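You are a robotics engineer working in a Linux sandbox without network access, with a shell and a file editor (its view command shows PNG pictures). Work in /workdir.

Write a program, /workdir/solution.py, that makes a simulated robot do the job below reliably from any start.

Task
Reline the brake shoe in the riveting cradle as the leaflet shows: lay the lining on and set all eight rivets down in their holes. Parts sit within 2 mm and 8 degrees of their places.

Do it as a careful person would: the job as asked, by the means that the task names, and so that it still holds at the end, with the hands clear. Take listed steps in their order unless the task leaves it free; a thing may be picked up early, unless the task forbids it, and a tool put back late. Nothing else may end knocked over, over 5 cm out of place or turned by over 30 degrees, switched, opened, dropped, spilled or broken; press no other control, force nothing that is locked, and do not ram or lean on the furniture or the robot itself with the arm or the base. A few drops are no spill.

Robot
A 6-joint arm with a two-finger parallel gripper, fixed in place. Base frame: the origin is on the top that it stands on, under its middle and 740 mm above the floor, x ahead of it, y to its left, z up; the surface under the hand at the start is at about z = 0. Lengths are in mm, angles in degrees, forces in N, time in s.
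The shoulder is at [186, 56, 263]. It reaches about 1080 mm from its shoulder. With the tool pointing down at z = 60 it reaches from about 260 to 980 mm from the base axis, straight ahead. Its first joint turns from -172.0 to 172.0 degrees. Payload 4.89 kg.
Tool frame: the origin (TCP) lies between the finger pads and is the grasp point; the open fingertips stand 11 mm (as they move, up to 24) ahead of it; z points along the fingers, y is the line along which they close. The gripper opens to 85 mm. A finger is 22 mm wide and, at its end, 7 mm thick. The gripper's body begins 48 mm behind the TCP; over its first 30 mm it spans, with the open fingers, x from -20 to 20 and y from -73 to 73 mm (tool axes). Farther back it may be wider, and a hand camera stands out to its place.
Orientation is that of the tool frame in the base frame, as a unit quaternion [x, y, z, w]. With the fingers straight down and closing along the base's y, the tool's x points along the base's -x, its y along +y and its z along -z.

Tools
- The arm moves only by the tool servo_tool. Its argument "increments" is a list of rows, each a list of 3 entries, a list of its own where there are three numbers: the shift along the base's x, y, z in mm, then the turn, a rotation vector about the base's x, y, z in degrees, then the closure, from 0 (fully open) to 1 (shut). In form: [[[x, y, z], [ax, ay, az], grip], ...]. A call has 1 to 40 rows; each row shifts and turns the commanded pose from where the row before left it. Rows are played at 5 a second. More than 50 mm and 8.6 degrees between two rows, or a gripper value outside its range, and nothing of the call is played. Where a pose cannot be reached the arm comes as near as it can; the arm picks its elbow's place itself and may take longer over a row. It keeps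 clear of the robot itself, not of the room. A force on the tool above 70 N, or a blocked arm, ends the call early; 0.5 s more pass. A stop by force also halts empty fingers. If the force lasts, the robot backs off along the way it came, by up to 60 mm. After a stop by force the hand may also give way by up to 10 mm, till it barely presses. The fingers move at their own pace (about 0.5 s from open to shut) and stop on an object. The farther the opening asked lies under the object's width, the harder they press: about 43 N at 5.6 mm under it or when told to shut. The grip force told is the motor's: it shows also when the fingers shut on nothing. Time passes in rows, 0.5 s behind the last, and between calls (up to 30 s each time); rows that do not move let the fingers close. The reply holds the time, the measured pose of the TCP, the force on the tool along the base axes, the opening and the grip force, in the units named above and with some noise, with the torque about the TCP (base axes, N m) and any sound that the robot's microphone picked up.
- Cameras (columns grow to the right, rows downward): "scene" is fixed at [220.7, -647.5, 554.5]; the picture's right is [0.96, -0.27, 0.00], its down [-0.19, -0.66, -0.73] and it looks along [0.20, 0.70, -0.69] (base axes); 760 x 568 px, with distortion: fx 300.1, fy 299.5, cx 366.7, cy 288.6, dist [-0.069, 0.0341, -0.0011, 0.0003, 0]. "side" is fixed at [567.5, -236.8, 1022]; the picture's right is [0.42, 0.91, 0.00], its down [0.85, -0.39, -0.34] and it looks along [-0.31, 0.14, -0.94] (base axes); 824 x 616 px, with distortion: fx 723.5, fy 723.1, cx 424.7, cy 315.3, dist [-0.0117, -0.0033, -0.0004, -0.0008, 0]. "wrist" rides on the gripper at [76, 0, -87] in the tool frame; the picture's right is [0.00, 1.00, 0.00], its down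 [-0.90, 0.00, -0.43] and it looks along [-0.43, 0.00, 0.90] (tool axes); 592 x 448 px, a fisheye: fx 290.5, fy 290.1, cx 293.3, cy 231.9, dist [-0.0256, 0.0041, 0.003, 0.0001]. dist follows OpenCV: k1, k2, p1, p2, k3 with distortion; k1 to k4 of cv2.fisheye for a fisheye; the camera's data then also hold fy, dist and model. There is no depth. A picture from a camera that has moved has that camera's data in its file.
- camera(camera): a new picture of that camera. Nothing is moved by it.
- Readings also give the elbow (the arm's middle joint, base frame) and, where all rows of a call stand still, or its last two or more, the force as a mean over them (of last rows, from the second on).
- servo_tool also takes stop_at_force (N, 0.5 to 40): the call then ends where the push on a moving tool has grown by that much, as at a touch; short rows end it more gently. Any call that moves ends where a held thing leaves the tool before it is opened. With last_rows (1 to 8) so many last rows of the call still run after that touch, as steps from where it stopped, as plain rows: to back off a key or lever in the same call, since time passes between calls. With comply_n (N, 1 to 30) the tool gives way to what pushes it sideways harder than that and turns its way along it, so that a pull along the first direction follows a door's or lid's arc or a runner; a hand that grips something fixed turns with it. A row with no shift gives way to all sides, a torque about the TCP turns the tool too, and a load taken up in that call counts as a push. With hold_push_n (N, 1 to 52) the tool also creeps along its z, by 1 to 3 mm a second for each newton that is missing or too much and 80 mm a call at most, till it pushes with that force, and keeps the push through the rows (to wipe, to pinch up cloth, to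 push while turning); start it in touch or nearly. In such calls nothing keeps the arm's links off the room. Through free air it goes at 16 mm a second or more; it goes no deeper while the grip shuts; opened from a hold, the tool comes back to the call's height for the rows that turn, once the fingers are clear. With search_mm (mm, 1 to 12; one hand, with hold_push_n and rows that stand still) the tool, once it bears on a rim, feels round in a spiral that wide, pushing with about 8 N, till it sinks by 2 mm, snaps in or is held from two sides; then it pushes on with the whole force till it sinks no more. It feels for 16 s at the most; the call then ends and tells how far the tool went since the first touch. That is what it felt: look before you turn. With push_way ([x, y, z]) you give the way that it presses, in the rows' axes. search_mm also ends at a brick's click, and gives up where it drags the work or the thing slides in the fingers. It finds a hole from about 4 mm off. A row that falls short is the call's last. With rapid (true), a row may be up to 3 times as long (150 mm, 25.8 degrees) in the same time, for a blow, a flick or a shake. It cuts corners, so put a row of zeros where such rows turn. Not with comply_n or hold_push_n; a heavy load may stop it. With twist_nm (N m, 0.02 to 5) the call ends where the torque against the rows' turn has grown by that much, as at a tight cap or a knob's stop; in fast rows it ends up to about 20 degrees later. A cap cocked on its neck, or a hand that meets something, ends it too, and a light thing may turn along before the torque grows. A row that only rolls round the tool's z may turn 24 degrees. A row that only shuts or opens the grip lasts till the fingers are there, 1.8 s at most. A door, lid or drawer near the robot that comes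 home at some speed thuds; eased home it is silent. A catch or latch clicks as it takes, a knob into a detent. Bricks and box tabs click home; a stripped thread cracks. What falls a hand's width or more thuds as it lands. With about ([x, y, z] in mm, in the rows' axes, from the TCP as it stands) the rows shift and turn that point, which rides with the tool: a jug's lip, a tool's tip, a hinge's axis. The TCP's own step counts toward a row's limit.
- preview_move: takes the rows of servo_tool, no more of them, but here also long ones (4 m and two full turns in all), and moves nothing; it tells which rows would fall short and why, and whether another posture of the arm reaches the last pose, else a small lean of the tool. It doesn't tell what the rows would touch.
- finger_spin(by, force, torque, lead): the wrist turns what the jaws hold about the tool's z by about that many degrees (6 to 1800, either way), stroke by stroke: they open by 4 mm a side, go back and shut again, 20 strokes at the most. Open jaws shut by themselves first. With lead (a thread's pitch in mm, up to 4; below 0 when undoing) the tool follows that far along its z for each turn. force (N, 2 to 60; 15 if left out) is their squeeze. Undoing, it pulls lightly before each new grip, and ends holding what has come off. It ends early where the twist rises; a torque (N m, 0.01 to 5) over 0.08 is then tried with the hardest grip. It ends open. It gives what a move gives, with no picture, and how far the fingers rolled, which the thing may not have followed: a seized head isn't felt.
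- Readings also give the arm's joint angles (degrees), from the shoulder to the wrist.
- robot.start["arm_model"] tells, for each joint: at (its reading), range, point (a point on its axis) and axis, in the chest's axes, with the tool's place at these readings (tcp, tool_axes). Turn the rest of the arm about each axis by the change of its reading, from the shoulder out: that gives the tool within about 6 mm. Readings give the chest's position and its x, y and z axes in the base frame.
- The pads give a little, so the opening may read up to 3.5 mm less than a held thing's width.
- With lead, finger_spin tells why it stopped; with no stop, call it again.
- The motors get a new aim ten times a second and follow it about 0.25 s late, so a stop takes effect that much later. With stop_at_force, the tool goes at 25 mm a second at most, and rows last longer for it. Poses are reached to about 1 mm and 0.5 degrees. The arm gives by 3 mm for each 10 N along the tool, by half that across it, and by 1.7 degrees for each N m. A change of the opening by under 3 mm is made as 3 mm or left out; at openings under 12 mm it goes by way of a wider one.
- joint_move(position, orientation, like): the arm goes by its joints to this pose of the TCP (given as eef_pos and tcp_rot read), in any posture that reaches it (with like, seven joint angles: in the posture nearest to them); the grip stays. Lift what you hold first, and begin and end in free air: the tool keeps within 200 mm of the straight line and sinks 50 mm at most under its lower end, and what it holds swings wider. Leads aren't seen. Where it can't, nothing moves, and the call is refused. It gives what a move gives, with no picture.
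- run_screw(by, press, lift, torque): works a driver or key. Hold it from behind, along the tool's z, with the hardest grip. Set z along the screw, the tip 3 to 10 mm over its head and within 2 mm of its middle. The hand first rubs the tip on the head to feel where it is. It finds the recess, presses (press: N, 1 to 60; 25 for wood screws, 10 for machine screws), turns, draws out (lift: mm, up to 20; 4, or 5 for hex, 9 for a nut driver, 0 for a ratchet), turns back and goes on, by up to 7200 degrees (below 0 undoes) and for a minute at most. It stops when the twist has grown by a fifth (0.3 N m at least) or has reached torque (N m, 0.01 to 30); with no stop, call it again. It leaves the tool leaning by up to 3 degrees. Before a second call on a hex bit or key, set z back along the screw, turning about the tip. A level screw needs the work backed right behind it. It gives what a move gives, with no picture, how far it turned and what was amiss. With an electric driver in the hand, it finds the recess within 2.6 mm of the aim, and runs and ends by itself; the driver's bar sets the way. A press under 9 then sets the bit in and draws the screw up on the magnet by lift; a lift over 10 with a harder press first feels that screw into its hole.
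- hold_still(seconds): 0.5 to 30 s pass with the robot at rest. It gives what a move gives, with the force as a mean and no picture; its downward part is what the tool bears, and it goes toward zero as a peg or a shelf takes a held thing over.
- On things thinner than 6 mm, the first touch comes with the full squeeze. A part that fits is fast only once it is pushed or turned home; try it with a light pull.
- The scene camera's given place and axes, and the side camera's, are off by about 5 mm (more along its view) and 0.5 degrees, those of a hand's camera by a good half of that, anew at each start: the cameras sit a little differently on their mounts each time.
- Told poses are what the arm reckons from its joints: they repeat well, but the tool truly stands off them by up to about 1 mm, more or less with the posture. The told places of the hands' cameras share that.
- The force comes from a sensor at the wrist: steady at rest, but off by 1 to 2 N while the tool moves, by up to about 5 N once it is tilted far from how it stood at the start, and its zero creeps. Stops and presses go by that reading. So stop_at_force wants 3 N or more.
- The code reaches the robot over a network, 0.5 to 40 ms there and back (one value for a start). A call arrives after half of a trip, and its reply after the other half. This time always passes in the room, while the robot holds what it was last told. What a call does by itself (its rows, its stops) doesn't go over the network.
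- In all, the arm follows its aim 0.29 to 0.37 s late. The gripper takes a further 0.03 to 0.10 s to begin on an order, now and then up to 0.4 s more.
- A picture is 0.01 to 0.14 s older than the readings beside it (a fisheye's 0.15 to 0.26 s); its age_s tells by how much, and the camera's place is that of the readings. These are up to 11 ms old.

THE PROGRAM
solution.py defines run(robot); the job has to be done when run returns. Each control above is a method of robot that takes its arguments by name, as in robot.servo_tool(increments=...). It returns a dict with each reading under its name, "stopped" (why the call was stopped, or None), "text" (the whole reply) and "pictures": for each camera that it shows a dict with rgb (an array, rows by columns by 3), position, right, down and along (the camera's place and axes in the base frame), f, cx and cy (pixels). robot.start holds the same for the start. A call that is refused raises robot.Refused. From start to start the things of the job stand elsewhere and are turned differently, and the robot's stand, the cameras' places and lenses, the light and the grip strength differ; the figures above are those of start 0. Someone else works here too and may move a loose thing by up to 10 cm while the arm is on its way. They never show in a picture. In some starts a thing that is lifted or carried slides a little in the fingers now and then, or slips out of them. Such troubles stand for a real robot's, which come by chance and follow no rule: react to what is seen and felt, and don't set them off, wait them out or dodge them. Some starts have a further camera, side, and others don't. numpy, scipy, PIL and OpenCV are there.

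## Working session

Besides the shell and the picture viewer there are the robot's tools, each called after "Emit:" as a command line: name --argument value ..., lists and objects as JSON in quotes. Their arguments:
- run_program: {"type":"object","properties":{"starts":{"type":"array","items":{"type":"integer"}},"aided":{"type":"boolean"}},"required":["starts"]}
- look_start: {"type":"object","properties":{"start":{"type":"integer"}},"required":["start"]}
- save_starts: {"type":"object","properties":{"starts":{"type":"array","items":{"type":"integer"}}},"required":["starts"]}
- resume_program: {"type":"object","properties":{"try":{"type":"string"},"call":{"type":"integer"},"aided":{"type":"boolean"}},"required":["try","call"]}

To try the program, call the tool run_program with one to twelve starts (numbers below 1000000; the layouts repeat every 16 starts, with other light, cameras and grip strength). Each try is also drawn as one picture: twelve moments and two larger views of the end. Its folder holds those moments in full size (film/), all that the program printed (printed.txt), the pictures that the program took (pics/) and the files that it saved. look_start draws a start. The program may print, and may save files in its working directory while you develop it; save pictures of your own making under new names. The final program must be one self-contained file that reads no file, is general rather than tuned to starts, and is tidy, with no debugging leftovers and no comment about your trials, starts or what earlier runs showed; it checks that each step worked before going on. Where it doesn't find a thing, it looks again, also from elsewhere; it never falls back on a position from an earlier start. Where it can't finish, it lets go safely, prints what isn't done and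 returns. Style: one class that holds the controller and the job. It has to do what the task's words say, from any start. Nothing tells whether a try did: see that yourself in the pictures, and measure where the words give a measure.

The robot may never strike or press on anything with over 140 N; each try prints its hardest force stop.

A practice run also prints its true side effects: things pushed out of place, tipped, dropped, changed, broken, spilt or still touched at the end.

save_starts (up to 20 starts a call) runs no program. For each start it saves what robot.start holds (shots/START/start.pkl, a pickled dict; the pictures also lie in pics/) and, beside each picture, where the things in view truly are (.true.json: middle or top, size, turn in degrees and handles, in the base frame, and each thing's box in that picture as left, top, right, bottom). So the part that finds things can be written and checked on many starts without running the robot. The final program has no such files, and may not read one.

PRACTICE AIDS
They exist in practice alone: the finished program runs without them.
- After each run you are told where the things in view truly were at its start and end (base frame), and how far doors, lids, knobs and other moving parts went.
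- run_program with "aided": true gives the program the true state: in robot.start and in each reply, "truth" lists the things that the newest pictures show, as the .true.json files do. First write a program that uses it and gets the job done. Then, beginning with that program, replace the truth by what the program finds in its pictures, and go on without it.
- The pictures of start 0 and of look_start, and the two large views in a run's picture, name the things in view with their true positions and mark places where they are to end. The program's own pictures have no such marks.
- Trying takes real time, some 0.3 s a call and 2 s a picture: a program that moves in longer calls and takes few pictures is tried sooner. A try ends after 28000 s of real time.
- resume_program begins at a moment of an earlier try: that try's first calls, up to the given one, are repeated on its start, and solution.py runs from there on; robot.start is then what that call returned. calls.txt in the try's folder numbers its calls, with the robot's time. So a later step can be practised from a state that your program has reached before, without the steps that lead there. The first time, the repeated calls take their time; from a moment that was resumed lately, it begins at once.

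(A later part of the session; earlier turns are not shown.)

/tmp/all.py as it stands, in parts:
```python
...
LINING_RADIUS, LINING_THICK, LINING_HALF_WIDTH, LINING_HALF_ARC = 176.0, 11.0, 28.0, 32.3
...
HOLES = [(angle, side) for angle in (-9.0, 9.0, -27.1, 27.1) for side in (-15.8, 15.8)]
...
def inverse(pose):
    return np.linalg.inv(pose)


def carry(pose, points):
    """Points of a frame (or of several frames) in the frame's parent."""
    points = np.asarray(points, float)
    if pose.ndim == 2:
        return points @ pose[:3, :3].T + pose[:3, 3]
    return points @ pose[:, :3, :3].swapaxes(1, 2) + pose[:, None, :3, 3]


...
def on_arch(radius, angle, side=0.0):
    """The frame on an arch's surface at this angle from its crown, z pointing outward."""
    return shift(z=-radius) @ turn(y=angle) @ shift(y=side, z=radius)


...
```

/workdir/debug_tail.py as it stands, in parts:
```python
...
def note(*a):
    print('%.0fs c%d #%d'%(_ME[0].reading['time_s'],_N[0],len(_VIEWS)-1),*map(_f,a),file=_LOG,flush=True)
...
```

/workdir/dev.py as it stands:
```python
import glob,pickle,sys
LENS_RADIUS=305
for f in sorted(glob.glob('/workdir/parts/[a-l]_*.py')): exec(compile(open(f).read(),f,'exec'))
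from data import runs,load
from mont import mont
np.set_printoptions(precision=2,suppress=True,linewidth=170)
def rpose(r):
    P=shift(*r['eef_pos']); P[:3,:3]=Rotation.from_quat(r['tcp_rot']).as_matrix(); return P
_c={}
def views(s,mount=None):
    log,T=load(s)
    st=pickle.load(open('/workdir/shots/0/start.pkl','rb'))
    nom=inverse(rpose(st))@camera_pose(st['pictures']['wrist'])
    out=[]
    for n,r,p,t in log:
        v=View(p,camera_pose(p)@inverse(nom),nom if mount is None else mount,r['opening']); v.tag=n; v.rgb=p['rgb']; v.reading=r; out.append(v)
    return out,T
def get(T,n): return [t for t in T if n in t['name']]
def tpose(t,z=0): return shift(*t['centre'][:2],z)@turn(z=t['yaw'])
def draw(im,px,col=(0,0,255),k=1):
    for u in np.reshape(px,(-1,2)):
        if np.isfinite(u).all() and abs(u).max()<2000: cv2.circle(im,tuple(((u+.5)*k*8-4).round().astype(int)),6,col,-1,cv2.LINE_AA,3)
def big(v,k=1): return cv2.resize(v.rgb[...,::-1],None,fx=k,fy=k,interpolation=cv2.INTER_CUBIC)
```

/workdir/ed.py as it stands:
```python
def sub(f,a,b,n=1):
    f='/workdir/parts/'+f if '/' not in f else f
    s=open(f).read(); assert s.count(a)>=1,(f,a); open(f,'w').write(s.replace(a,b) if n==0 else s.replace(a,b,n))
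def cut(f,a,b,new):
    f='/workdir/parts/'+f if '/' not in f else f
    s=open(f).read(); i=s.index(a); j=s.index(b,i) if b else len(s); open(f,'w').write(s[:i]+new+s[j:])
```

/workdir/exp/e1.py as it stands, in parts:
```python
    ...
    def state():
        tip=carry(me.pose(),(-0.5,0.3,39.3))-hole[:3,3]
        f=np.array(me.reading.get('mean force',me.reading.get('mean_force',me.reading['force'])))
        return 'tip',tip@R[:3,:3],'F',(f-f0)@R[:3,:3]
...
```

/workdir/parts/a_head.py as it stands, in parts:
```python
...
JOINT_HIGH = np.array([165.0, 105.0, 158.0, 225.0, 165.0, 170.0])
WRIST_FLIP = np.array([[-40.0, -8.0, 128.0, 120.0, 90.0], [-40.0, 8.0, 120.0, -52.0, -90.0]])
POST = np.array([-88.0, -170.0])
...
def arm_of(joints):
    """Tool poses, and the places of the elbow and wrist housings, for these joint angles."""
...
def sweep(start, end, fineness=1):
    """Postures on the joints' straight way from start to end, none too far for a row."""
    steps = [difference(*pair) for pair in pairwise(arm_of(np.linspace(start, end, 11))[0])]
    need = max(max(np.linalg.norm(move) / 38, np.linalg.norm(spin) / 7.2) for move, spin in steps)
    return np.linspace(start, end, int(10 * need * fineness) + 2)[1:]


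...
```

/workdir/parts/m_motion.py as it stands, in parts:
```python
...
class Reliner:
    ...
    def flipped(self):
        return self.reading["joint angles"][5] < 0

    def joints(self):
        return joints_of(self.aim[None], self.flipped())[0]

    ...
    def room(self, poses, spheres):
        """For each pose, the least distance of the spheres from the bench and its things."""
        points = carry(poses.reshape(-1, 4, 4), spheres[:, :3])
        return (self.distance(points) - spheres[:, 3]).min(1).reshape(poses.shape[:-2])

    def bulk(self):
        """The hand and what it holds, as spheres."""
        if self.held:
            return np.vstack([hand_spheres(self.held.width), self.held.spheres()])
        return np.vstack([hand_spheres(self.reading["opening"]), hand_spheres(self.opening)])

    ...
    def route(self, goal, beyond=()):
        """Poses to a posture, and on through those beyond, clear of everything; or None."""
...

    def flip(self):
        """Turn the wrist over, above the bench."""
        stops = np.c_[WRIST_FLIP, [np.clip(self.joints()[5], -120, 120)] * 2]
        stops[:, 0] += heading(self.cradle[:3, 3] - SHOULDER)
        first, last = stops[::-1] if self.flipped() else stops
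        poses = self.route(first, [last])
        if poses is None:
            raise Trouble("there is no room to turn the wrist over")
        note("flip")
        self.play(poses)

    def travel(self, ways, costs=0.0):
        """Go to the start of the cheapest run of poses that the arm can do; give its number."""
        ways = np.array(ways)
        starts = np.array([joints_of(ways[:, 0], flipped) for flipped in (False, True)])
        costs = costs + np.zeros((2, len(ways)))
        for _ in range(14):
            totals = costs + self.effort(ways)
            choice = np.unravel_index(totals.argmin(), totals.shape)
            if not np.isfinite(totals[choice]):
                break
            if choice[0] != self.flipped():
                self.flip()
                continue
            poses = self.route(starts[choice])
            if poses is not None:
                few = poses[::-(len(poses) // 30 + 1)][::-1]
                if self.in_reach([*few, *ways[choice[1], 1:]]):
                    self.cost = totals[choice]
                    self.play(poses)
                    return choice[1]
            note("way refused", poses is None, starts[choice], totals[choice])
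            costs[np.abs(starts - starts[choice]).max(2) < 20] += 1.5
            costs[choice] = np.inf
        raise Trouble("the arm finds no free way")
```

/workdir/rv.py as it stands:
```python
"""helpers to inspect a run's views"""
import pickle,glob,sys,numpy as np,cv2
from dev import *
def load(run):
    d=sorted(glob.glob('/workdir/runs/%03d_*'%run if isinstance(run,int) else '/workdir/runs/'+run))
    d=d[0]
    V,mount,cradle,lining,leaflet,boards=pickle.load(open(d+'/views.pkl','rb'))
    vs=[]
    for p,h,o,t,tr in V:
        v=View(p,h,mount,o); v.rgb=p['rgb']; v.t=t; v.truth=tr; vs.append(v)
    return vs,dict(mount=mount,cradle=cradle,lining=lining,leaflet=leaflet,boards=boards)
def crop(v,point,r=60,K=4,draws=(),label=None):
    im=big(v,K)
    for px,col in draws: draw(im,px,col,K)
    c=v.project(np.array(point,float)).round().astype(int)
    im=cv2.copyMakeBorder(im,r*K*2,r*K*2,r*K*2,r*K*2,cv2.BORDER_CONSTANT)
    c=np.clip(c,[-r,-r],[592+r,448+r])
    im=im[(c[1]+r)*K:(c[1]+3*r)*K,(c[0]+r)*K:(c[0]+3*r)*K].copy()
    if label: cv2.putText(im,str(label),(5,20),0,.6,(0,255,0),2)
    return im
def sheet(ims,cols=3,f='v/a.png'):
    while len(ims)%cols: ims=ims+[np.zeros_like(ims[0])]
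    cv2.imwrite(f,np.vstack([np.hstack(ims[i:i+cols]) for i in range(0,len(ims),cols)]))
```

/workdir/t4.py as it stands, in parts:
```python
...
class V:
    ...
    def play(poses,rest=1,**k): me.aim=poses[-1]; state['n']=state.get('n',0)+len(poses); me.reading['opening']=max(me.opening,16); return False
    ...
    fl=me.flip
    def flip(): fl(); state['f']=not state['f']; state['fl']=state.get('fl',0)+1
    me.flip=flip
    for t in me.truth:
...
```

```bash
cd /workdir && python3 - <<'E'
from ed import *
sub('a_head.py',"WRIST_FLIP = np.array([[-40.0, -8.0, 128.0, 120.0, 90.0], [-40.0, 8.0, 120.0, -52.0, -90.0]])","WRIST_FLIP = np.array([[-8.0, 128.0, 120.0, 90.0], [8.0, 120.0, -52.0, -90.0]])")
cut('m_motion.py','    def flip(self):','    def travel(','''    def flip(self):
        """Turn the wrist over, well above the bench; tell whether there was room for that."""
        now = self.joints()
        for swing in sorted(range(-60, 61, 15), key=abs):
            stops = np.c_[[now[0] + swing] * 2, WRIST_FLIP, [np.clip(now[5], -120, 120)] * 2]
            first, last = stops[::-1] if self.flipped() else stops
            roomy = self.room(arm_of(sweep(first, last))[0], self.bulk()).min() > 45
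            if roomy and (poses := self.route(first, [last])) is not None:
                note("flip")
                self.play(poses)
                return True
        return False

''')
sub('m_motion.py','''                self.flip()
                continue''','''                if not self.flip():
                    costs[choice[0]] = np.inf
                continue''')
s=open('t4.py').read()
s=s.replace("def flip(): fl(); state['f']=not state['f']; state['fl']=state.get('fl',0)+1","def flip():\n        ok=fl(); state['f']=state['f']^ok; state['fl']=state.get('fl',0)+ok; return ok")
open('t4.py','w').write(s)
E
python3 t4.py 19 25 43 && ./build.sh
```

```text
19 (392,155) c10 h10 > d13.1 L13 | (224,-53) c16 h-10F > d13.1 L3F | (409,-174) c4 h0F > d14.2 L9F | (332,-218) c3 h0F > d14.2 L9F | (256,-117) c44 h78F R > d12.9 L52 | (332,-264) c10 h0 > d14.2 L27 | (168,-317) c13 h0 > d14.2 L27 | (252,-345) c11 h0 > d14.2 L27 | rows 435 flips 2 cpu 3
25 (211,-89) c18 h10F > d13.1 L15F | (215,-199) c6 h0F > d14.2 L9F | (379,-256) c4 h0F > d14.2 L9F | (313,-319) c3 h0F > d14.2 L9F | (195,-393) c32 h78F R > d12.9 L52 | (402,-333) c10 h0 > d14.2 L27 | (321,-364) c11 h0 > d14.2 L27 | (296,-412) c7 h0 > d14.2 L27 | rows 396 flips 2 cpu 4
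43 (474,14) c10 h10 > d13.1 L5 | (195,109) c21 h10F > d13.1 L13F | (505,111) c5 h0F > d14.2 L9F | (433,-72) c3 h0F > d14.2 L9F | (508,-16) c9 h0F > d14.2 L27F | (460,-124) c13 h-10F > d13.1 L17F | (532,-102) c13 h0F > d14.2 L27F | (576,-66) c15 h0F > d14.2 L27F | rows 366 flips 1 cpu 3
1645 solution.py
```

Emit:
run_program --starts '[16,19,20]' --aided true

```text
start 16: the program ran to its end; ended at 455 s after 380 calls; force stops 0; side effects: none; picture: runs/016_start16/film.png
truly, at the start (base frame, mm): new brake lining middle [286.0, 213.0, 32.0], turned -98.0 degrees; brass rivet middle [225.0, -30.0, 10.0], turned -107.0 degrees; brass rivet middle [396.0, -188.0, 10.0], turned 53.0 degrees; brass rivet middle [281.0, -229.0, 22.0], turned -98.0 degrees; brass rivet middle [348.0, -305.0, 22.0], turned -90.0 degrees; brass rivet middle [167.0, -301.0, 10.0], turned -59.0 degrees; brass rivet middle [348.0, -351.0, 22.0], turned -90.0 degrees; brass rivet middle [252.0, -377.0, 22.0], turned -80.0 degrees; brass rivet middle [427.0, -420.0, 22.0], turned 135.0 degrees; relining leaflet middle [571.0, -56.0, 133.0], turned -92.0 degrees; riveting cradle middle [310.0, -75.0, 49.0], turned -90.0 degrees; rivet board middle [343.0, -328.0, 10.0], turned -90.0 degrees
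truly, at the end (base frame, mm): new brake lining middle [309.0, -75.0, 89.0], turned 90.0 degrees; brass rivet middle [325.0, -50.0, 92.0], turned -105.0 degrees; brass rivet middle [325.0, -149.0, 76.0], turned 54.0 degrees; brass rivet middle [325.0, -101.0, 92.0], turned -79.0 degrees; brass rivet middle [294.0, -49.0, 92.0], turned -57.0 degrees; brass rivet middle [325.0, -1.0, 77.0], turned 10.0 degrees; brass rivet middle [294.0, -1.0, 77.0], turned -53.0 degrees; brass rivet middle [313.0, -275.0, 18.0], turned -71.0 degrees; brass rivet middle [294.0, -161.0, 89.0], turned 165.0 degrees; riveting cradle middle [310.0, -75.0, 49.0], turned -90.0 degrees; rivet board middle [343.0, -327.0, 10.0], turned -90.0 degrees; relining leaflet middle [571.0, -56.0, 133.0], turned -92.0 degrees; lining board middle [306.0, 210.0, 6.0], turned -98.0 degrees
Stopped: the arm finds no free way.
Not done: 2 of the eight rivets are not set.

start 19: the program ran to its end; ended at 437 s after 309 calls; force stops 0; side effects: none; picture: runs/016_start19/film.png
truly, at the start (base frame, mm): new brake lining middle [293.0, 307.0, 32.0], turned -98.0 degrees; brass rivet middle [256.0, -127.0, 6.0], turned 170.0 degrees; brass rivet middle [392.0, 155.0, 10.0], turned -168.0 degrees; brass rivet middle [224.0, -53.0, 10.0], turned 32.0 degrees; brass rivet middle [332.0, -218.0, 22.0], turned -90.0 degrees; brass rivet middle [168.0, -317.0, 10.0], turned 104.0 degrees; brass rivet middle [332.0, -264.0, 22.0], turned -90.0 degrees; brass rivet middle [252.0, -345.0, 10.0], turned -135.0 degrees; brass rivet middle [409.0, -174.0, 22.0], turned 101.0 degrees; relining leaflet middle [552.0, 62.0, 133.0], turned -89.0 degrees; lining board middle [313.0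, 304.0, 6.0], turned -98.0 degrees; riveting cradle middle [310.0, 25.0, 49.0], turned -90.0 degrees
truly, at the end (base frame, mm): new brake lining middle [310.0, 25.0, 89.0], turned -90.0 degrees; brass rivet middle [294.0, 99.0, 76.0], turned -170.0 degrees; brass rivet middle [326.0, 51.0, 92.0], turned -169.0 degrees; brass rivet middle [295.0, -1.0, 92.0], turned 80.0 degrees; brass rivet middle [326.0, 99.0, 76.0], turned -77.0 degrees; brass rivet middle [326.0, -49.0, 77.0], turned 148.0 degrees; brass rivet middle [295.0, -49.0, 77.0], turned -31.0 degrees; brass rivet middle [294.0, 51.0, 92.0], turned -101.0 degrees; brass rivet middle [326.0, 0.0, 92.0], turned 124.0 degrees; riveting cradle middle [310.0, 25.0, 49.0], turned -90.0 degrees; rivet board middle [327.0, -240.0, 10.0], turned -90.0 degrees; relining leaflet middle [552.0, 62.0, 133.0], turned -89.0 degrees; lining board middle [312.0, 304.0, 6.0], turned -98.0 degrees

start 20: the program ran to its end; ended at 886 s after 648 calls; force stops 0; side effects: none; picture: runs/016_start20/film.png
truly, at the start (base frame, mm): new brake lining middle [287.0, 291.0, 32.0], turned -91.0 degrees; brass rivet middle [263.0, -330.0, 22.0], turned 175.0 degrees; brass rivet middle [399.0, -258.0, 22.0], turned 79.0 degrees; brass rivet middle [183.0, -297.0, 10.0], turned 118.0 degrees; brass rivet middle [342.0, -212.0, 22.0], turned -93.0 degrees; brass rivet middle [190.0, -222.0, 10.0], turned -162.0 degrees; brass rivet middle [340.0, -258.0, 22.0], turned -93.0 degrees; brass rivet middle [292.0, -378.0, 10.0], turned -53.0 degrees; brass rivet middle [414.0, -350.0, 6.0], turned 8.0 degrees; rivet board middle [336.0, -235.0, 10.0], turned -93.0 degrees; riveting cradle middle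 [310.0, 25.0, 49.0], turned -90.0 degrees; relining leaflet middle [562.0, 49.0, 133.0], turned -88.0 degrees
truly, at the end (base frame, mm): new brake lining middle [310.0, 25.0, 89.0], turned -90.0 degrees; brass rivet middle [326.0, 99.0, 77.0], turned -115.0 degrees; brass rivet middle [326.0, -1.0, 92.0], turned 100.0 degrees; brass rivet middle [295.0, 99.0, 77.0], turned -139.0 degrees; brass rivet middle [326.0, 50.0, 92.0], turned -77.0 degrees; brass rivet middle [294.0, -1.0, 92.0], turned -56.0 degrees; brass rivet middle [287.0, 247.0, 22.0], turned -38.0 degrees; brass rivet middle [294.0, 50.0, 92.0], turned 54.0 degrees; brass rivet middle [414.0, -350.0, 6.0], turned 8.0 degrees; riveting cradle middle [310.0, 25.0, 49.0], turned -90.0 degrees; relining leaflet middle [562.0, 49.0, 133.0], turned -88.0 degrees; rivet board middle [336.0, -235.0, 10.0], turned -93.0 degrees; lining board middle [307.0, 291.0, 6.0], turned -91.0 degrees
Stopped: the rivet is not made out in the hand.
Not done: 2 of the eight rivets are not set.
```

```bash
cd /workdir && cut -c1-210 runs/016_start19/notes.txt
```

```text
4s c4 #0 cradle 1.00
13s c13 #3 pads 0.95 [3.2 -0.5 0.2]
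13s c13 #3 cradle fit 0.78 [309.4 24.3 97.9] -89.97
13s c13 #3 leaflet 1.00
13s c13 #3 board 0.99 0.99 [325.8 -241.4]
13s c13 #3 board 1.00 1.00 [311.6 302.8]
13s c13 #3 lining 0.96 [292.0 306.0 52.1]
18s c16 #4 cradle fit 0.88 [309.4 24.3 98.6] -90.01
18s c16 #4 flip
31s c21 #5 lining 0.97 [292.2 307.8 52.6]
43s c28 #6 lining 0.92 [308.4 23.6 144.4]
43s c28 #6 in hand [-0.3 -0.0 0.7] [-0.0 0.4 -0.0]
46s c30 #6 stopped: stopped in row 10: the force on the tool changed by as much as was ask | open 56.00 at (309.40 26.30 125.80)
46s c30 #6 push [0.0 0.0 0.0] left 8.55 (-1.10 3.60 0.20)
48s c31 #6 stopped: stopped in row 5: the force on the tool changed by as much as was aske | open 56.00 at (310.20 22.80 128.80)
48s c31 #6 push [-0.0 -1.7 0.0] left 11.55 (0.30 -0.20 -1.90)
50s c32 #6 stopped: stopped in row 7: the force on the tool changed by as much as was aske | open 56.00 at (309.30 25.40 126.60)
50s c32 #6 push [0.0 1.7 0.0] left 9.35 (0.00 -0.70 -1.10)
52s c33 #6 stopped: stopped in row 6: the force on the tool changed by as much as was aske | open 56.00 at (310.50 24.60 127.60)
52s c33 #6 push [1.7 -0.0 0.0] left 10.35 (-0.90 -0.40 -1.60)
53s c34 #6 stopped: stopped in row 6: the force on the tool changed by as much as was aske | open 56.00 at (308.90 24.30 128.50)
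53s c34 #6 push [-1.7 0.0 0.0] left 11.25 (1.90 -0.80 -0.70)
55s c35 #6 TROUBLE a part does not go into its place
58s c39 #7 lining 0.92 [307.0 24.6 144.8]
58s c39 #7 in hand [0.4 -0.0 -0.1] [-0.0 -3.0 -0.0]
61s c41 #7 stopped: stopped in row 9: the force on the tool changed by as much as was aske | open 56.00 at (309.20 23.90 128.10)
61s c41 #7 push [0.0 0.0 0.0] left 10.96 (2.80 -0.10 -2.00)
63s c42 #7 stopped: stopped in row 6: the force on the tool changed by as much as was aske | open 56.00 at (309.50 21.30 129.20)
63s c42 #7 push [-0.0 -1.7 0.0] left 12.06 (1.10 -0.50 -1.40)
66s c43 #7 stopped: stopped in row 9: the force on the tool changed by as much as was aske | open 56.00 at (309.00 25.20 122.70)
66s c43 #7 push [0.0 1.7 0.0] left 5.56 (2.30 -2.70 -1.70)
73s c51 #9 lining 0.89 [308.6 26.0 109.5]
73s c51 #9 lining off [-1.0 0.8 0.2] [-0.3 0.4 0.1]
82s c57 #11 flip
106s c74 #16 leaflet 1.00
106s c74 #16 board 1.00 0.96 [325.8 -241.7]
106s c74 #16 board 1.00 0.97 [311.7 303.3]
106s c74 #16 rivets ((0.85 (223 -54 21) 1.00) (0.85 (167 -318 21) 1.00) (0.69 (391 155 21) 1.00) (0.77 (409 -175 33) 1.00) (0.74 (252 -346 21) 1.00) (0.68 (331 -265 33) 1.00) (0.66 (331 -219 33) 1.00) (0.64 (25
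114s c77 #17 pick [251.6 -345.9 21.0] match 0.94 [0.5 0.0 0.0] [0.0 0.0 0.0] cost 14.97 lean 10.00 hold -10 [-83.2 13.7 132.8 136.9 87.1 -163.4]
126s c84 #18 held 0.64 [0.6 0.0 0.5] [-0.2 2.0 0.0] cost 7.91 lean 5.40 [-16.4 -26.0 152.8 121.9 92.1 -136.0]
126s c84 #18    true slide [0.6 0.3 1.0] err [0.4 -0.2 -0.6]
126s c84 #18 set 0 depth 13.09 lining [0.7 -0.2 0.3]
130s c86 #18 push [0.0 0.0 0.0] left 1.33 (1.30 -1.80 3.80)
132s c87 #18 push [-0.9 1.5 -0.2] left 1.44 (2.20 -2.90 4.20)
133s c88 #18 push [0.9 -1.5 0.2] left 1.04 (-1.30 1.10 1.00)
136s c91 #19 seat 0 False (0.68 0.89 0.11 0.28)
138s c94 #20 seat again 0 False (0.52 1.00 0.11 0.24)
138s c94 #20 TROUBLE a rivet is not down in its hole
148s c103 #23 rivets ((0.92 (224 -53 21) 1.00) (0.87 (294 54 116) 1.00) (0.76 (392 155 21) 1.00))
152s c106 #24 pick [294.2 54.0 115.8] match 0.97 [-1.0 -0.3 0.0] [0.0 0.0 0.0] cost 23.77 lean 12.30 hold 10 [-15.5 -21.1 144.2 111.3 93.3 20.6]
161s c113 #25 held 0.47 [-1.8 0.2 -1.2] [-0.2 1.4 -0.0] cost 6.24 lean 7.74 [-14.2 -23.6 151.4 121.2 93.9 31.5]
161s c113 #25    true slide [-3.4 0.9 0.0] err [1.9 -0.7 -1.2]
162s c116 #26 held 0.54 [0.2 0.2 0.1] [0.1 -4.9 0.0] cost 8.98 lean 7.37 [-13.0 -24.1 152.1 122.3 94.7 32.6]
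162s c116 #26    true slide [-1.9 1.2 1.6] err [1.2 -1.0 -1.7]
162s c116 #26 set 0 depth 12.27 lining [-0.3 -1.2 0.5]
166s c118 #26 push [0.0 0.0 0.0] left 2.06 (2.00 -0.10 2.20)
167s c119 #26 push [1.2 -1.2 0.2] left 1.69 (1.00 0.50 2.50)
169s c120 #26 push [-1.2 1.2 -0.2] left 2.00 (2.20 -2.70 2.30)
171s c121 #26 push [1.2 1.2 -0.2] left 0.84 (-1.10 -0.20 0.30)
174s c124 #27 seat 0 None (0.86 0.00 0.00 0.00)
176s c127 #28 seat again 0 None (0.86 0.00 0.00 0.00)
176s c127 #28 TROUBLE a rivet is not down in its hole
183s c136 #31 rivets ((0.86 (391 155 21) 1.00) (0.84 (223 -54 21) 1.00))
186s c139 #32 pick [391.3 155.0 21.0] match 0.96 [0.3 0.2 0.0] [0.0 0.0 0.0] cost 3.91 lean 0.00 hold 0 [3.6 8.0 144.5 152.4 90.0 123.6]
195s c146 #33 held 0.65 [1.1 0.1 0.7] [-1.4 -0.7 -0.0] cost 3.51 lean 9.29 [-7.3 -18.1 151.8 134.6 99.3 112.5]
195s c146 #33    true slide [1.0 0.5 1.3] err [-0.1 -0.1 -0.6]
195s c146 #33 set 1 depth 14.20 lining [0.6 -1.1 0.1]
198s c148 #33 stopped: stopped in row 6: the force on the tool changed by as much as was aske | open 16.00 at (323.10 57.30 139.50)
198s c148 #33 push [0.0 0.0 0.0] left 6.69 (-0.20 -0.80 1.00)
200s c149 #33 stopped: stopped in row 7: the force on the tool changed by as much as was aske | open 16.00 at (324.70 55.00 138.40)
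200s c149 #33 push [-0.8 -1.5 0.2] left 5.25 (0.00 -0.20 0.80)
202s c150 #33 push [0.8 1.5 -0.2] left 0.80 (0.00 -1.80 1.50)
206s c153 #34 seat 1 True (0.49 1.00 1.00 0.00)
206s c153 #34 flip
220s c158 #35 pick [222.8 -53.7 21.0] match 0.68 [1.3 -0.2 0.0] [0.0 0.0 0.0] cost 15.53 lean 10.00 hold 10 [-48.3 12.8 141.0 -30.0 -99.3 112.0]
230s c165 #36 held 0.58 [-0.2 -0.0 -0.1] [0.6 0.1 0.1] cost 5.48 lean 5.36 [-33.7 7.4 130.4 -46.6 -93.0 85.9]
230s c165 #36    true slide [-1.0 0.7 1.2] err [0.8 -0.8 -1.3]
230s c165 #36 set 2 depth 13.09 lining [0.9 -1.1 0.2]
233s c167 #36 push [0.0 0.0 0.0] left 1.14 (-0.60 -1.80 3.50)
236s c170 #37 seat 2 True (0.36 1.00 1.00 0.00)
239s c173 #38 pick [409.0 -175.1 33.0] match 0.82 [0.5 0.6 0.0] [0.0 0.0 0.0] cost 3.40 lean 0.00 hold 0 [-46.7 28.3 109.1 -42.6 -90.0 103.3]
249s c180 #39 held 0.14 [-0.3 -0.0 -0.2] [0.3 3.5 -0.0] cost 3.07 lean 8.72 [-39.5 10.1 128.4 -47.4 -83.5 110.1]
249s c180 #39    true slide [-0.0 -0.0 0.3] err [0.4 -0.1 -0.5]
260s c186 #39 TROUBLE the rivet is not made out in the hand
266s c195 #42 rivets ((0.90 (285 263 33) 1.00))
268s c198 #43 pick [285.1 263.5 33.0] match 0.92 [0.6 0.0 0.0] [0.0 0.0 0.0] cost 4.60 lean 0.00 hold 0 [26.7 23.8 116.9 -39.3 -90.0 106.7]
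278s c205 #44 held 0.65 [0.1 0.1 0.1] [0.0 1.0 -0.0] cost 4.59 lean 8.72 [-39.5 10.1 128.4 -47.4 -83.5 80.1]
278s c205 #44    true slide [-0.4 0.3 0.4] err [0.7 -0.2 -0.3]
278s c205 #44 set 3 depth 14.20 lining [1.0 -1.0 -0.3]
282s c207 #44 push [0.0 0.0 0.0] left 0.13 (2.50 -1.10 1.40)
285s c210 #45 seat 3 True (0.52 1.00 1.00 0.00)
293s c219 #48 rivets ((0.72 (331 -218 33) 1.00) (0.65 (257 -117 8) 0.20) (0.37 (328 -264 20) 0.20))
303s c222 #49 pick [256.6 -117.3 8.4] match 0.83 [-0.1 0.2 0.0] [-0.0 0.0 -1.6] cost 46.82 lean 6.00 hold 83.50 [-71.1 17.7 136.5 -31.0 -87.1 -151.3]
309s c226 #49 flip
326s c231 #50 held 0.66 [0.6 0.1 0.5] [-0.2 -0.9 -1.6] cost 24.29 lean 57.30 [-41.0 3.8 146.4 97.0 64.5 26.4]
326s c231 #50    true slide [0.8 1.0 0.1] err [-0.2 -0.6 0.2]
326s c231 #50 set 4 depth 12.18 lining [0.3 -0.4 0.0]
330s c233 #50 push [0.0 0.0 0.0] left 0.36 (2.00 0.80 4.10)
333s c236 #51 seat 4 True (0.77 1.00 1.00 0.00)
338s c239 #52 pick [331.4 -217.7 33.0] match 0.83 [-1.0 -0.6 0.0] [0.0 0.0 0.0] cost 10.06 lean 0.00 hold 0 [-61.4 3.2 146.6 149.8 90.0 68.6]
350s c246 #53 held 0.64 [1.6 0.1 1.1] [-1.2 -0.6 -0.0] cost 8.91 lean 27.39 [20.4 0.9 143.5 133.9 115.4 142.5]
350s c246 #53    true slide [2.5 0.7 1.0] err [-1.0 -0.4 0.1]
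352s c249 #54 held 0.64 [0.0 -0.0 0.0] [-0.4 0.1 -0.0] cost 5.30 lean 26.32 [19.3 0.1 143.6 133.4 114.3 141.5]
352s c249 #54    true slide [0.5 0.3 0.1] err [-0.5 -0.2 -0.0]
352s c249 #54 set 5 depth 15.00 lining [0.8 -0.2 -0.1]
355s c251 #54 push [0.0 0.0 0.0] left 0.77 (1.80 -0.80 0.00)
359s c254 #55 seat 5 True (0.48 1.00 1.00 0.00)
364s c257 #56 pick [331.1 -264.5 33.0] match 0.87 [0.2 0.9 0.0] [0.0 0.0 0.0] cost 11.62 lean 0.00 hold 0 [-65.0 7.1 141.9 149.1 90.0 155.0]
373s c264 #57 held 0.58 [0.6 -0.2 0.4] [0.9 1.5 -0.0] cost 7.41 lean 26.82 [-65.1 -12.8 148.9 111.3 79.4 112.6]
373s c264 #57    true slide [0.8 -0.2 0.3] err [0.1 -0.2 0.2]
373s c264 #57 set 6 depth 14.20 lining [0.7 -0.7 -0.4]
377s c266 #57 stopped: stopped in row 7: the force on the tool changed by as much as was aske | open 16.00 at (293.60 -68.40 115.10)
377s c266 #57 push [0.0 0.0 0.0] left 2.45 (0.60 -0.90 2.20)
379s c267 #57 stopped: stopped in row 6: the force on the tool changed by as much as was aske | open 16.00 at (292.50 -68.60 116.80)
379s c267 #57 push [-1.7 -0.0 0.0] left 4.05 (0.70 -0.80 1.80)
381s c268 #57 stopped: stopped in row 6: the force on the tool changed by as much as was aske | open 16.00 at (295.10 -69.20 117.20)
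381s c268 #57 push [1.7 0.0 -0.0] left 4.70 (0.40 -0.30 2.00)
383s c269 #57 stopped: stopped in row 7: the force on the tool changed by as much as was aske | open 16.00 at (293.50 -70.00 117.00)
383s c269 #57 push [-0.0 -1.5 -0.7] left 4.87 (0.00 0.30 2.20)
384s c270 #57 stopped: stopped in row 6: the force on the tool changed by as much as was aske | open 16.00 at (293.80 -67.80 119.30)
384s c270 #57 push [0.0 1.5 0.7] left 5.93 (0.40 -0.80 1.40)
386s c271 #57 stopped: stopped in row 7: the force on the tool changed by as much as was aske | open 16.00 at (293.10 -69.90 116.70)
386s c271 #57 push [-1.7 -1.5 -0.7] left 4.55 (1.10 0.40 2.80)
388s c272 #57 stopped: stopped in row 7: the force on the tool changed by as much as was aske | open 16.00 at (294.60 -68.30 117.40)
388s c272 #57 push [1.7 1.5 0.7] left 4.47 (-0.30 -1.30 2.30)
390s c273 #57 stopped: stopped in row 5: the force on the tool changed by as much as was aske | open 16.00 at (292.40 -67.70 119.60)
390s c273 #57 push [-1.7 1.5 0.8] left 6.15 (0.70 -1.00 2.40)
392s c274 #57 stopped: stopped in row 7: the force on the tool changed by as much as was aske | open 16.00 at (294.90 -69.60 116.60)
392s c274 #57 push [1.7 -1.5 -0.8] left 4.34 (0.70 -0.10 2.80)
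394s c275 #57 TROUBLE a part does not go into its place
397s c279 #58 held 0.55 [-0.2 -0.0 -0.1] [1.0 0.2 -0.0] cost 6.51 lean 25.57 [-63.7 -13.0 148.7 111.9 80.4 99.0]
397s c279 #58    true slide [0.6 0.2 0.1] err [-0.7 -0.4 -0.2]
397s c279 #58 set 6 depth 14.04 lining [0.2 -0.6 -0.2]
401s c281 #58 push [0.0 0.0 0.0] left 2.16 (0.90 -2.70 6.60)
402s c282 #58 push [-1.6 -0.4 -0.2] left 2.16 (3.50 -2.00 5.60)
404s c283 #58 push [1.6 0.4 0.2] left 1.50 (-0.10 -4.10 1.60)
408s c286 #59 seat 6 True (0.53 1.00 1.00 0.00)
411s c289 #60 pick [167.3 -318.2 21.0] match 0.89 [0.8 1.3 0.0] [0.0 0.0 0.0] cost 8.00 lean 0.00 hold 0 [-94.9 4.3 149.0 153.3 90.0 125.1]
421s c296 #61 held 0.66 [0.6 -0.1 0.4] [0.3 1.9 0.0] cost 7.49 lean 26.82 [-59.4 -7.8 145.7 114.2 77.1 117.9]
421s c296 #61    true slide [0.8 0.6 1.5] err [0.1 -0.8 -1.1]
421s c296 #61 set 7 depth 14.20 lining [0.9 -0.3 -0.2]
424s c298 #61 push [0.0 0.0 0.0] left 2.43 (2.50 -4.70 6.70)
426s c299 #61 push [-1.7 -0.0 0.0] left 3.04 (4.00 -2.60 7.20)
428s c300 #61 push [1.7 0.0 -0.0] left 1.36 (-2.50 -2.10 2.30)
431s c303 #62 seat 7 True (0.54 1.00 1.00 0.00)
437s c309 #64 lining 0.98 [309.5 25.7 109.7]
437s c309 #64 lining off [0.0 0.6 0.3] [-0.3 0.6 0.3]
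437s c309 #64 seat 0 True (0.71 1.00 1.00 0.00)
437s c309 #64 seat 1 True (0.65 1.00 1.00 0.00)
437s c309 #64 seat 2 True (0.70 1.00 1.00 0.00)
437s c309 #64 seat 3 True (0.64 1.00 1.00 0.00)
437s c309 #64 seat 4 True (0.80 1.00 1.00 0.00)
437s c309 #64 seat 5 True (0.74 1.00 1.00 0.00)
437s c309 #64 seat 6 True (0.78 1.00 1.00 0.00)
437s c309 #64 seat 7 True (0.73 1.00 1.00 0.00)
437s c309 #64 cpu 23.96
```

```bash
cd /workdir && grep -v "stopped: stopped in row" runs/016_start16/notes.txt | cut -c1-170 | sed -n 8,200p
```

```text
18s c16 #4 cradle fit 0.87 [309.9 -74.9 98.0] -89.90
21s c19 #5 lining 0.96 [286.1 213.1 52.5]
35s c26 #6 lining 0.96 [308.5 -74.1 143.4]
35s c26 #6 in hand [0.6 -0.0 0.2] [0.2 -0.0 0.0]
39s c28 #6 push [0.0 0.0 0.0] left 4.38 (-0.30 -1.00 -2.30)
46s c36 #8 lining 0.91 [308.6 -75.2 109.1]
46s c36 #8 lining off [-1.0 0.1 0.5] [-0.1 0.3 0.0]
65s c57 #15 leaflet 1.00
65s c57 #15 board 0.96 0.80 [342.8 -327.6]
65s c57 #15 board 1.00 0.94 [305.9 210.0]
65s c57 #15 rivets ((0.93 (167 -301 21) 1.00) (0.88 (225 -30 21) 1.00) (0.86 (427 -420 33) 1.00) (0.86 (396 -188 21) 1.00) (0.86 (252 -378 33) 1.00) (0.83 (281 -229 33) 1
69s c60 #16 pick [251.6 -377.6 33.0] match 0.71 [-0.2 -0.8 0.0] [0.0 0.0 0.0] cost 10.60 lean 10.00 hold 10 [-75.0 15.3 129.8 140.8 99.1 -64.6]
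79s c66 #16 TROUBLE a part slipped out of the fingers
85s c75 #19 rivets ((0.91 (396 -188 21) 1.00) (0.90 (281 -229 33) 1.00) (0.78 (321 -269 20) 0.20) (0.77 (348 -351 33) 1.00) (0.73 (348 -305 33) 1.00))
87s c78 #20 pick [347.9 -304.8 33.0] match 0.59 [0.0 -0.0 0.0] [0.0 0.0 0.0] cost 10.27 lean 10.00 hold -10 [-72.4 11.4 135.6 143.1 80.8 -112.7]
99s c85 #21 held 0.63 [-0.5 -0.0 -0.3] [0.2 1.8 -0.0] cost 8.14 lean 5.34 [-39.6 -27.1 153.7 122.7 93.7 -159.1]
99s c85 #21    true slide [-0.1 0.6 0.1] err [-0.1 -0.6 -0.5]
99s c85 #21 set 0 depth 13.09 lining [0.7 0.1 0.4]
102s c87 #21 push [0.0 0.0 0.0] left 0.75 (1.20 0.30 2.20)
105s c90 #22 seat 0 False (0.76 1.00 0.11 0.28)
107s c93 #23 seat again 0 False (0.53 1.00 0.11 0.24)
107s c93 #23 TROUBLE a rivet is not down in its hole
114s c102 #26 rivets ((0.91 (294 -47 115) 1.00) (0.85 (225 -30 21) 1.00) (0.66 (396 -188 21) 1.00))
117s c105 #27 pick [293.7 -46.7 115.1] match 0.98 [-0.4 -0.1 0.0] [0.0 0.0 0.0] cost 26.53 lean 8.92 hold 20 [-33.6 -30.4 151.3 120.7 98.9 -88.5]
128s c112 #28 held 0.50 [-0.6 -0.1 -0.3] [0.6 12.1 0.2] cost 9.92 lean 11.60 [-47.8 -25.4 151.2 114.5 87.2 27.3]
128s c112 #28    true slide [2.5 -1.2 -0.5] err [-0.9 1.0 0.8]
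130s c115 #29 held 0.19 [-0.1 -0.2 0.0] [1.7 3.6 0.2] cost 6.76 lean 6.25 [-37.2 -27.6 154.4 124.3 95.7 8.3]
130s c115 #29    true slide [1.2 -0.9 -0.3] err [-0.6 0.4 0.4]
140s c121 #29 TROUBLE the rivet is not made out in the hand
147s c130 #32 rivets ((0.92 (277 167 33) 1.00))
150s c133 #33 pick [277.5 166.8 33.0] match 0.90 [-0.0 -0.0 0.0] [0.0 0.0 0.0] cost 12.14 lean 10.00 hold 10 [5.0 -4.9 151.0 136.4 87.4 14.8]
160s c140 #34 held 0.50 [1.3 0.0 1.0] [0.2 -0.4 0.0] cost 7.50 lean 9.86 [-34.2 -23.4 152.1 123.5 98.4 -3.2]
160s c140 #34    true slide [0.5 -0.2 2.0] err [0.7 0.2 -1.0]
161s c143 #35 held 0.53 [-0.0 0.0 -0.0] [0.1 -0.5 0.0] cost 3.73 lean 9.94 [-34.4 -22.8 151.7 123.3 98.2 -3.3]
161s c143 #35    true slide [-1.7 0.2 1.0] err [1.6 -0.2 -1.0]
161s c143 #35 set 0 depth 13.69 lining [-0.1 0.5 0.2]
165s c145 #35 push [0.0 0.0 0.0] left -0.09 (-0.20 0.60 0.50)
168s c148 #36 seat 0 True (0.38 1.00 1.00 0.00)
168s c148 #36 flip
185s c153 #37 pick [224.9 -30.1 21.0] match 0.91 [0.4 0.0 0.0] [0.0 0.0 0.0] cost 22.02 lean 10.00 hold 10 [-42.1 13.0 141.2 -30.5 -98.8 118.3]
194s c160 #38 held 0.60 [0.7 -0.0 0.5] [-0.0 0.3 -0.0] cost 7.64 lean 15.36 [-24.1 15.0 122.3 -47.2 -104.7 142.2]
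194s c160 #38    true slide [0.1 0.3 0.5] err [0.6 -0.3 0.0]
194s c160 #38 set 1 depth 13.08 lining [0.5 0.1 0.1]
197s c162 #38 push [0.0 0.0 0.0] left -0.26 (0.90 0.80 1.40)
201s c165 #39 seat 1 True (0.40 1.00 1.00 0.00)
204s c168 #40 pick [395.9 -187.5 21.0] match 0.96 [-0.0 -0.2 0.0] [0.0 0.0 0.0] cost 4.75 lean 0.00 hold 0 [-49.6 29.0 110.5 -40.5 -90.0 160.4]
213s c175 #41 held 0.31 [-0.8 -0.0 -0.5] [-0.2 1.8 0.0] cost 3.08 lean 8.90 [-61.2 11.5 127.5 -49.0 -86.0 148.6]
213s c175 #41    true slide [-0.8 -0.0 -0.0] err [0.3 0.0 -0.5]
213s c175 #41 set 2 depth 14.20 lining [-0.0 -0.1 0.1]
217s c177 #41 push [0.0 0.0 0.0] left 0.34 (1.70 0.30 0.30)
220s c180 #42 seat 2 True (0.59 1.00 1.00 0.00)
224s c183 #43 pick [281.4 -229.4 33.0] match 0.95 [-0.1 0.2 0.0] [0.0 0.0 0.0] cost 5.61 lean 0.00 hold 0 [-70.9 20.9 121.8 -37.3 -90.0 59.1]
233s c190 #44 held 0.59 [0.1 -0.1 0.1] [0.2 1.2 -0.0] cost 2.95 lean 8.90 [-55.2 14.8 122.8 -49.9 -85.2 64.5]
233s c190 #44    true slide [-0.3 0.0 0.7] err [0.7 -0.2 -0.6]
233s c190 #44 set 3 depth 14.20 lining [0.3 -0.1 -0.2]
237s c192 #44 push [0.0 0.0 0.0] left -0.49 (2.40 -1.10 -1.00)
240s c195 #45 seat 3 True (0.58 1.00 1.00 0.00)
240s c195 #45 TROUBLE the arm finds no free way
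244s c198 #46 pick [396.1 -188.1 21.0] match 0.00 [0.1 1.0 0.0] [0.0 0.0 0.0] cost 9.56 lean 0.00 hold 0 [-49.6 29.1 110.4 -40.5 -90.0 110.4]
244s c198 #46 TROUBLE a rivet is not as it was seen
250s c207 #49 rivets ((0.80 (321 -269 20) 0.20))
254s c210 #50 pick [348.1 -350.7 33.0] match 0.53 [0.0 -0.1 0.0] [0.0 0.0 0.0] cost 8.38 lean 0.00 hold 0 [-67.8 34.9 97.3 -47.8 -90.0 82.2]
265s c217 #51 held 0.60 [-0.1 0.0 -0.1] [-0.3 1.0 -0.0] cost 8.38 lean 27.21 [1.3 15.6 129.7 -35.6 -117.2 121.4]
265s c217 #51    true slide [0.4 0.3 0.5] err [-0.3 -0.2 -0.5]
265s c217 #51 set 4 depth 14.20 lining [0.6 0.7 -0.3]
268s c219 #51 push [0.0 0.0 0.0] left 0.16 (3.20 1.50 1.90)
271s c222 #52 seat 4 True (0.58 1.00 1.00 0.00)
277s c225 #53 pick [167.1 -301.4 21.0] match 0.82 [-0.1 -0.1 0.0] [0.0 0.0 0.0] cost 9.53 lean 0.00 hold 0 [-95.2 22.5 122.0 -35.5 -90.0 84.8]
288s c232 #54 held 0.57 [-0.8 -0.0 -0.6] [0.6 1.4 -0.0] cost 9.36 lean 27.21 [1.2 18.7 125.0 -37.2 -117.2 121.3]
288s c232 #54    true slide [-1.0 0.0 -0.3] err [0.5 -0.2 -0.2]
288s c232 #54 set 5 depth 14.16 lining [0.6 1.2 -0.1]
292s c234 #54 push [0.0 0.0 0.0] left 2.33 (1.50 2.10 2.70)
293s c235 #54 push [0.8 1.3 -0.7] left 5.48 (1.50 1.60 2.80)
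295s c236 #54 push [-0.8 -1.3 0.7] left 5.36 (1.60 3.00 2.40)
297s c237 #54 push [-1.5 0.8 -0.4] left 5.69 (2.00 2.20 2.50)
299s c238 #54 push [1.5 -0.8 0.4] left -0.31 (0.90 1.10 2.60)
302s c241 #55 seat 5 True (0.59 1.00 1.00 0.00)
307s c244 #56 pick [426.6 -420.0 33.0] match 0.82 [0.8 0.5 0.0] [0.0 0.0 0.0] cost 13.63 lean 10.00 hold 10 [-57.6 45.7 76.7 -54.5 -99.5 72.1]
316s c251 #57 held 0.58 [0.3 0.0 0.2] [-0.2 0.9 -0.0] cost 8.46 lean 17.57 [-68.1 25.0 117.1 -55.2 -86.3 35.7]
316s c251 #57    true slide [0.6 0.7 0.2] err [-0.1 -0.6 0.1]
316s c251 #57 set 6 depth 13.10 lining [0.6 0.5 -0.1]
320s c253 #57 push [0.0 0.0 0.0] left 0.56 (3.30 -4.20 1.80)
323s c256 #58 seat 6 False (0.41 1.00 0.78 0.32)
326s c259 #59 seat again 6 False (0.54 1.00 0.33 0.24)
326s c259 #59 TROUBLE a rivet is not down in its hole
332s c268 #62 rivets ((0.78 (294 -164 94) 0.70) (0.70 (321 -268 20) 0.20))
338s c271 #63 pick [294.4 -164.4 94.0] match 0.97 [0.2 1.1 0.0] [0.0 -0.0 -0.1] cost 25.03 lean 4.00 hold 41.27 [-65.6 12.6 122.0 -49.1 -88.3 24.5]
346s c278 #64 held 0.52 [0.5 0.1 0.4] [0.0 0.1 0.0] cost 7.14 lean 14.28 [-56.7 7.4 129.9 -30.9 -98.1 32.4]
346s c278 #64    true slide [1.5 -0.6 -1.3] err [-1.0 0.7 1.7]
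346s c278 #64 set 6 depth 13.05 lining [0.7 0.6 0.5]
349s c280 #64 push [0.0 0.0 0.0] left 1.79 (0.30 -4.90 7.30)
351s c281 #64 push [0.0 1.5 0.8] left 2.14 (0.20 -7.30 7.10)
353s c282 #64 push [-0.0 -1.5 -0.8] left -0.58 (3.70 1.20 2.40)
356s c285 #65 seat 6 None (1.10 0.00 0.67 0.00)
358s c288 #66 seat again 6 False (0.53 1.00 0.00 0.24)
358s c288 #66 TROUBLE a rivet is not down in its hole
365s c297 #69 rivets ((0.88 (291 -161 97) 1.00) (0.73 (321 -269 20) 0.20))
368s c300 #70 pick [291.2 -160.8 96.6] match 0.98 [0.1 0.1 0.0] [0.0 0.0 0.0] cost 19.54 lean 12.85 hold 20 [-70.9 -3.3 135.2 -36.5 -84.6 18.0]
376s c307 #71 held 0.51 [1.4 0.0 1.1] [-0.0 -0.7 -0.0] cost 5.60 lean 7.00 [-66.9 17.9 122.0 -46.7 -87.6 22.9]
376s c307 #71    true slide [-2.5 -2.2 -0.3] err [3.8 2.2 1.3]
378s c310 #72 held 0.48 [-0.0 -0.0 -0.0] [-0.0 -0.7 -0.0] cost 3.35 lean 6.28 [-66.6 17.2 122.4 -46.3 -87.8 23.3]
378s c310 #72    true slide [-4.0 -1.9 -1.3] err [3.9 1.9 1.2]
378s c310 #72 set 6 depth 13.56 lining [1.1 -0.2 0.4]
380s c312 #72 TROUBLE a part slipped out of the fingers
388s c322 #75 rivets ((0.81 (295 -110 113) 0.70) (0.78 (294 -156 92) 0.90) (0.70 (321 -269 20) 0.20))
392s c325 #76 pick [294.9 -109.9 112.8] match 0.94 [0.1 -0.2 0.0] [-0.0 0.0 0.0] cost 19.04 lean 10.00 hold 33.08 [-65.2 9.2 125.2 -54.0 -84.6 32.6]
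401s c332 #77 held 0.43 [0.6 0.1 0.5] [0.0 -0.0 0.0] cost 5.38 lean 6.09 [-61.3 10.8 126.9 -37.1 -93.2 28.5]
401s c332 #77    true slide [3.8 1.1 1.6] err [-3.1 -1.1 -1.1]
401s c332 #77 set 6 depth 13.07 lining [1.7 -0.2 -0.1]
404s c334 #77 TROUBLE a part slipped out of the fingers
412s c344 #80 rivets ((0.76 (297 -180 93) 0.50) (0.74 (321 -269 20) 0.20))
419s c347 #81 pick [296.6 -180.4 93.1] match 0.74 [0.8 -1.2 0.0] [0.0 -0.0 -4.7] cost 21.97 lean 17.89 hold 58.86 [-75.0 21.4 116.5 -57.3 -80.5 -51.0]
429s c354 #82 held 0.61 [1.9 0.2 1.7] [-0.8 -13.9 -1.7] cost 12.96 lean 33.14 [-51.0 -1.5 139.6 -9.8 -98.5 25.0]
429s c354 #82    true slide [0.0 0.9 1.1] err [0.8 -0.4 -1.8]
431s c357 #83 held 0.59 [-0.0 -0.0 -0.0] [-0.0 0.6 -0.1] cost 21.45 lean 46.98 [-40.8 -2.0 145.4 6.6 -110.7 31.8]
431s c357 #83    true slide [-0.7 0.3 1.5] err [0.8 -0.2 -1.4]
431s c357 #83 set 7 depth 11.61 lining [0.6 -0.1 0.1]
435s c359 #83 push [0.0 0.0 0.0] left -0.22 (4.80 2.80 1.60)
438s c362 #84 seat 7 True (0.52 1.00 1.00 0.00)
444s c368 #86 lining 0.96 [309.6 -75.1 109.3]
444s c368 #86 lining off [-0.5 -0.2 0.3] [-0.0 0.5 -0.0]
444s c368 #86 seat 0 True (0.70 1.00 1.00 0.00)
444s c368 #86 seat 1 True (0.63 1.00 1.00 0.00)
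444s c368 #86 seat 2 False (0.71 0.00 0.22 0.00)
447s c371 #87 seat again 2 False (0.54 0.00 0.56 0.00)
447s c371 #87 TROUBLE a rivet is not down in its hole
455s c380 #90 rivets ((0.57 (292 -156 86) -0.80) (0.40 (265 -223 13) -0.50))
455s c380 #90 TROUBLE the arm finds no free way
455s c380 #90 TROUBLE the arm finds no free way
455s c380 #90 TROUBLE the arm finds no free way
455s c380 #90 TROUBLE the arm finds no free way
455s c380 #90 TROUBLE the arm finds no free way
455s c380 #90 TROUBLE the arm finds no free way
455s c380 #90 TROUBLE the arm finds no free way
455s c380 #90 TROUBLE the arm finds no free way
455s c380 #90 TROUBLE the arm finds no free way
455s c380 #90 TROUBLE the arm finds no free way
455s c380 #90 cpu 36.38
```

```bash
cd /workdir && cat > t6.py <<'E'
from rv import *
import sys
run=sys.argv[1]; vs,st=load(run); ims=[]
for a in sys.argv[2:]:
    i,h=map(int,a.split(':')); v=vs[i]
    H=st['lining']@on_arch(LINING_RADIUS,*HOLES[h])
    T=[t for t in v.truth if t['name'].endswith('rivet')]
    t=min(T,key=lambda t:np.linalg.norm(np.array(t['centre'])-H[:3,3]))
    print(i,h,'centre in hole frame',carry(inverse(H),np.array(t['centre'],float)),t['centre'],'tilt',t['tilt'],'yaw',t['yaw'],[ (q['centre'],q['yaw'],q['tilt']) for q in v.truth if q['name'].endswith('lining')])
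    ims.append(crop(v,H[:3,3]+H[:3,2]*8,55,4,label=a))
sheet(ims,3)
E
python3 t6.py 016_start16 21:0 22:0 23:0 57:6 58:6 59:6 64:6 65:6 66:6
```

```text
21 0 centre in hole frame [ 0.14 -1.97 23.93] [292.0, -44.0, 131.0] tilt 9 yaw -9.0 [([309.0, -75.0, 89.0], 90.0, 0)]
22 0 centre in hole frame [ 0.03  0.27 -2.35] [294.0, -48.0, 105.0] tilt 7 yaw -10.0 [([309.0, -75.0, 89.0], 90.0, 0)]
23 0 centre in hole frame [ 0.03  0.27 -2.35] [294.0, -48.0, 105.0] tilt 7 yaw -10.0 [([309.0, -75.0, 89.0], 90.0, 0)]
57 6 centre in hole frame [ 0.04 -2.75 23.38] [291.0, -166.0, 111.0] tilt 27 yaw 162.0 [([309.0, -74.0, 89.0], 90.0, 0)]
58 6 centre in hole frame [ 2.05  0.46 -2.51] [294.0, -156.0, 87.0] tilt 48 yaw 175.0 [([309.0, -74.0, 89.0], 90.0, 0)]
59 6 centre in hole frame [ 2.05  0.46 -2.51] [294.0, -156.0, 87.0] tilt 48 yaw 175.0 [([309.0, -74.0, 89.0], 90.0, 0)]
64 6 centre in hole frame [-0.88 -1.77 25.17] [292.0, -166.0, 113.0] tilt 28 yaw 169.0 [([309.0, -74.0, 89.0], 90.0, 0)]
65 6 centre in hole frame [ 1.17 -0.54 -2.98] [293.0, -155.0, 87.0] tilt 36 yaw 168.0 [([309.0, -74.0, 89.0], 90.0, 0)]
66 6 centre in hole frame [ 1.17 -0.54 -2.98] [293.0, -155.0, 87.0] tilt 36 yaw 168.0 [([309.0, -74.0, 89.0], 90.0, 0)]
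```

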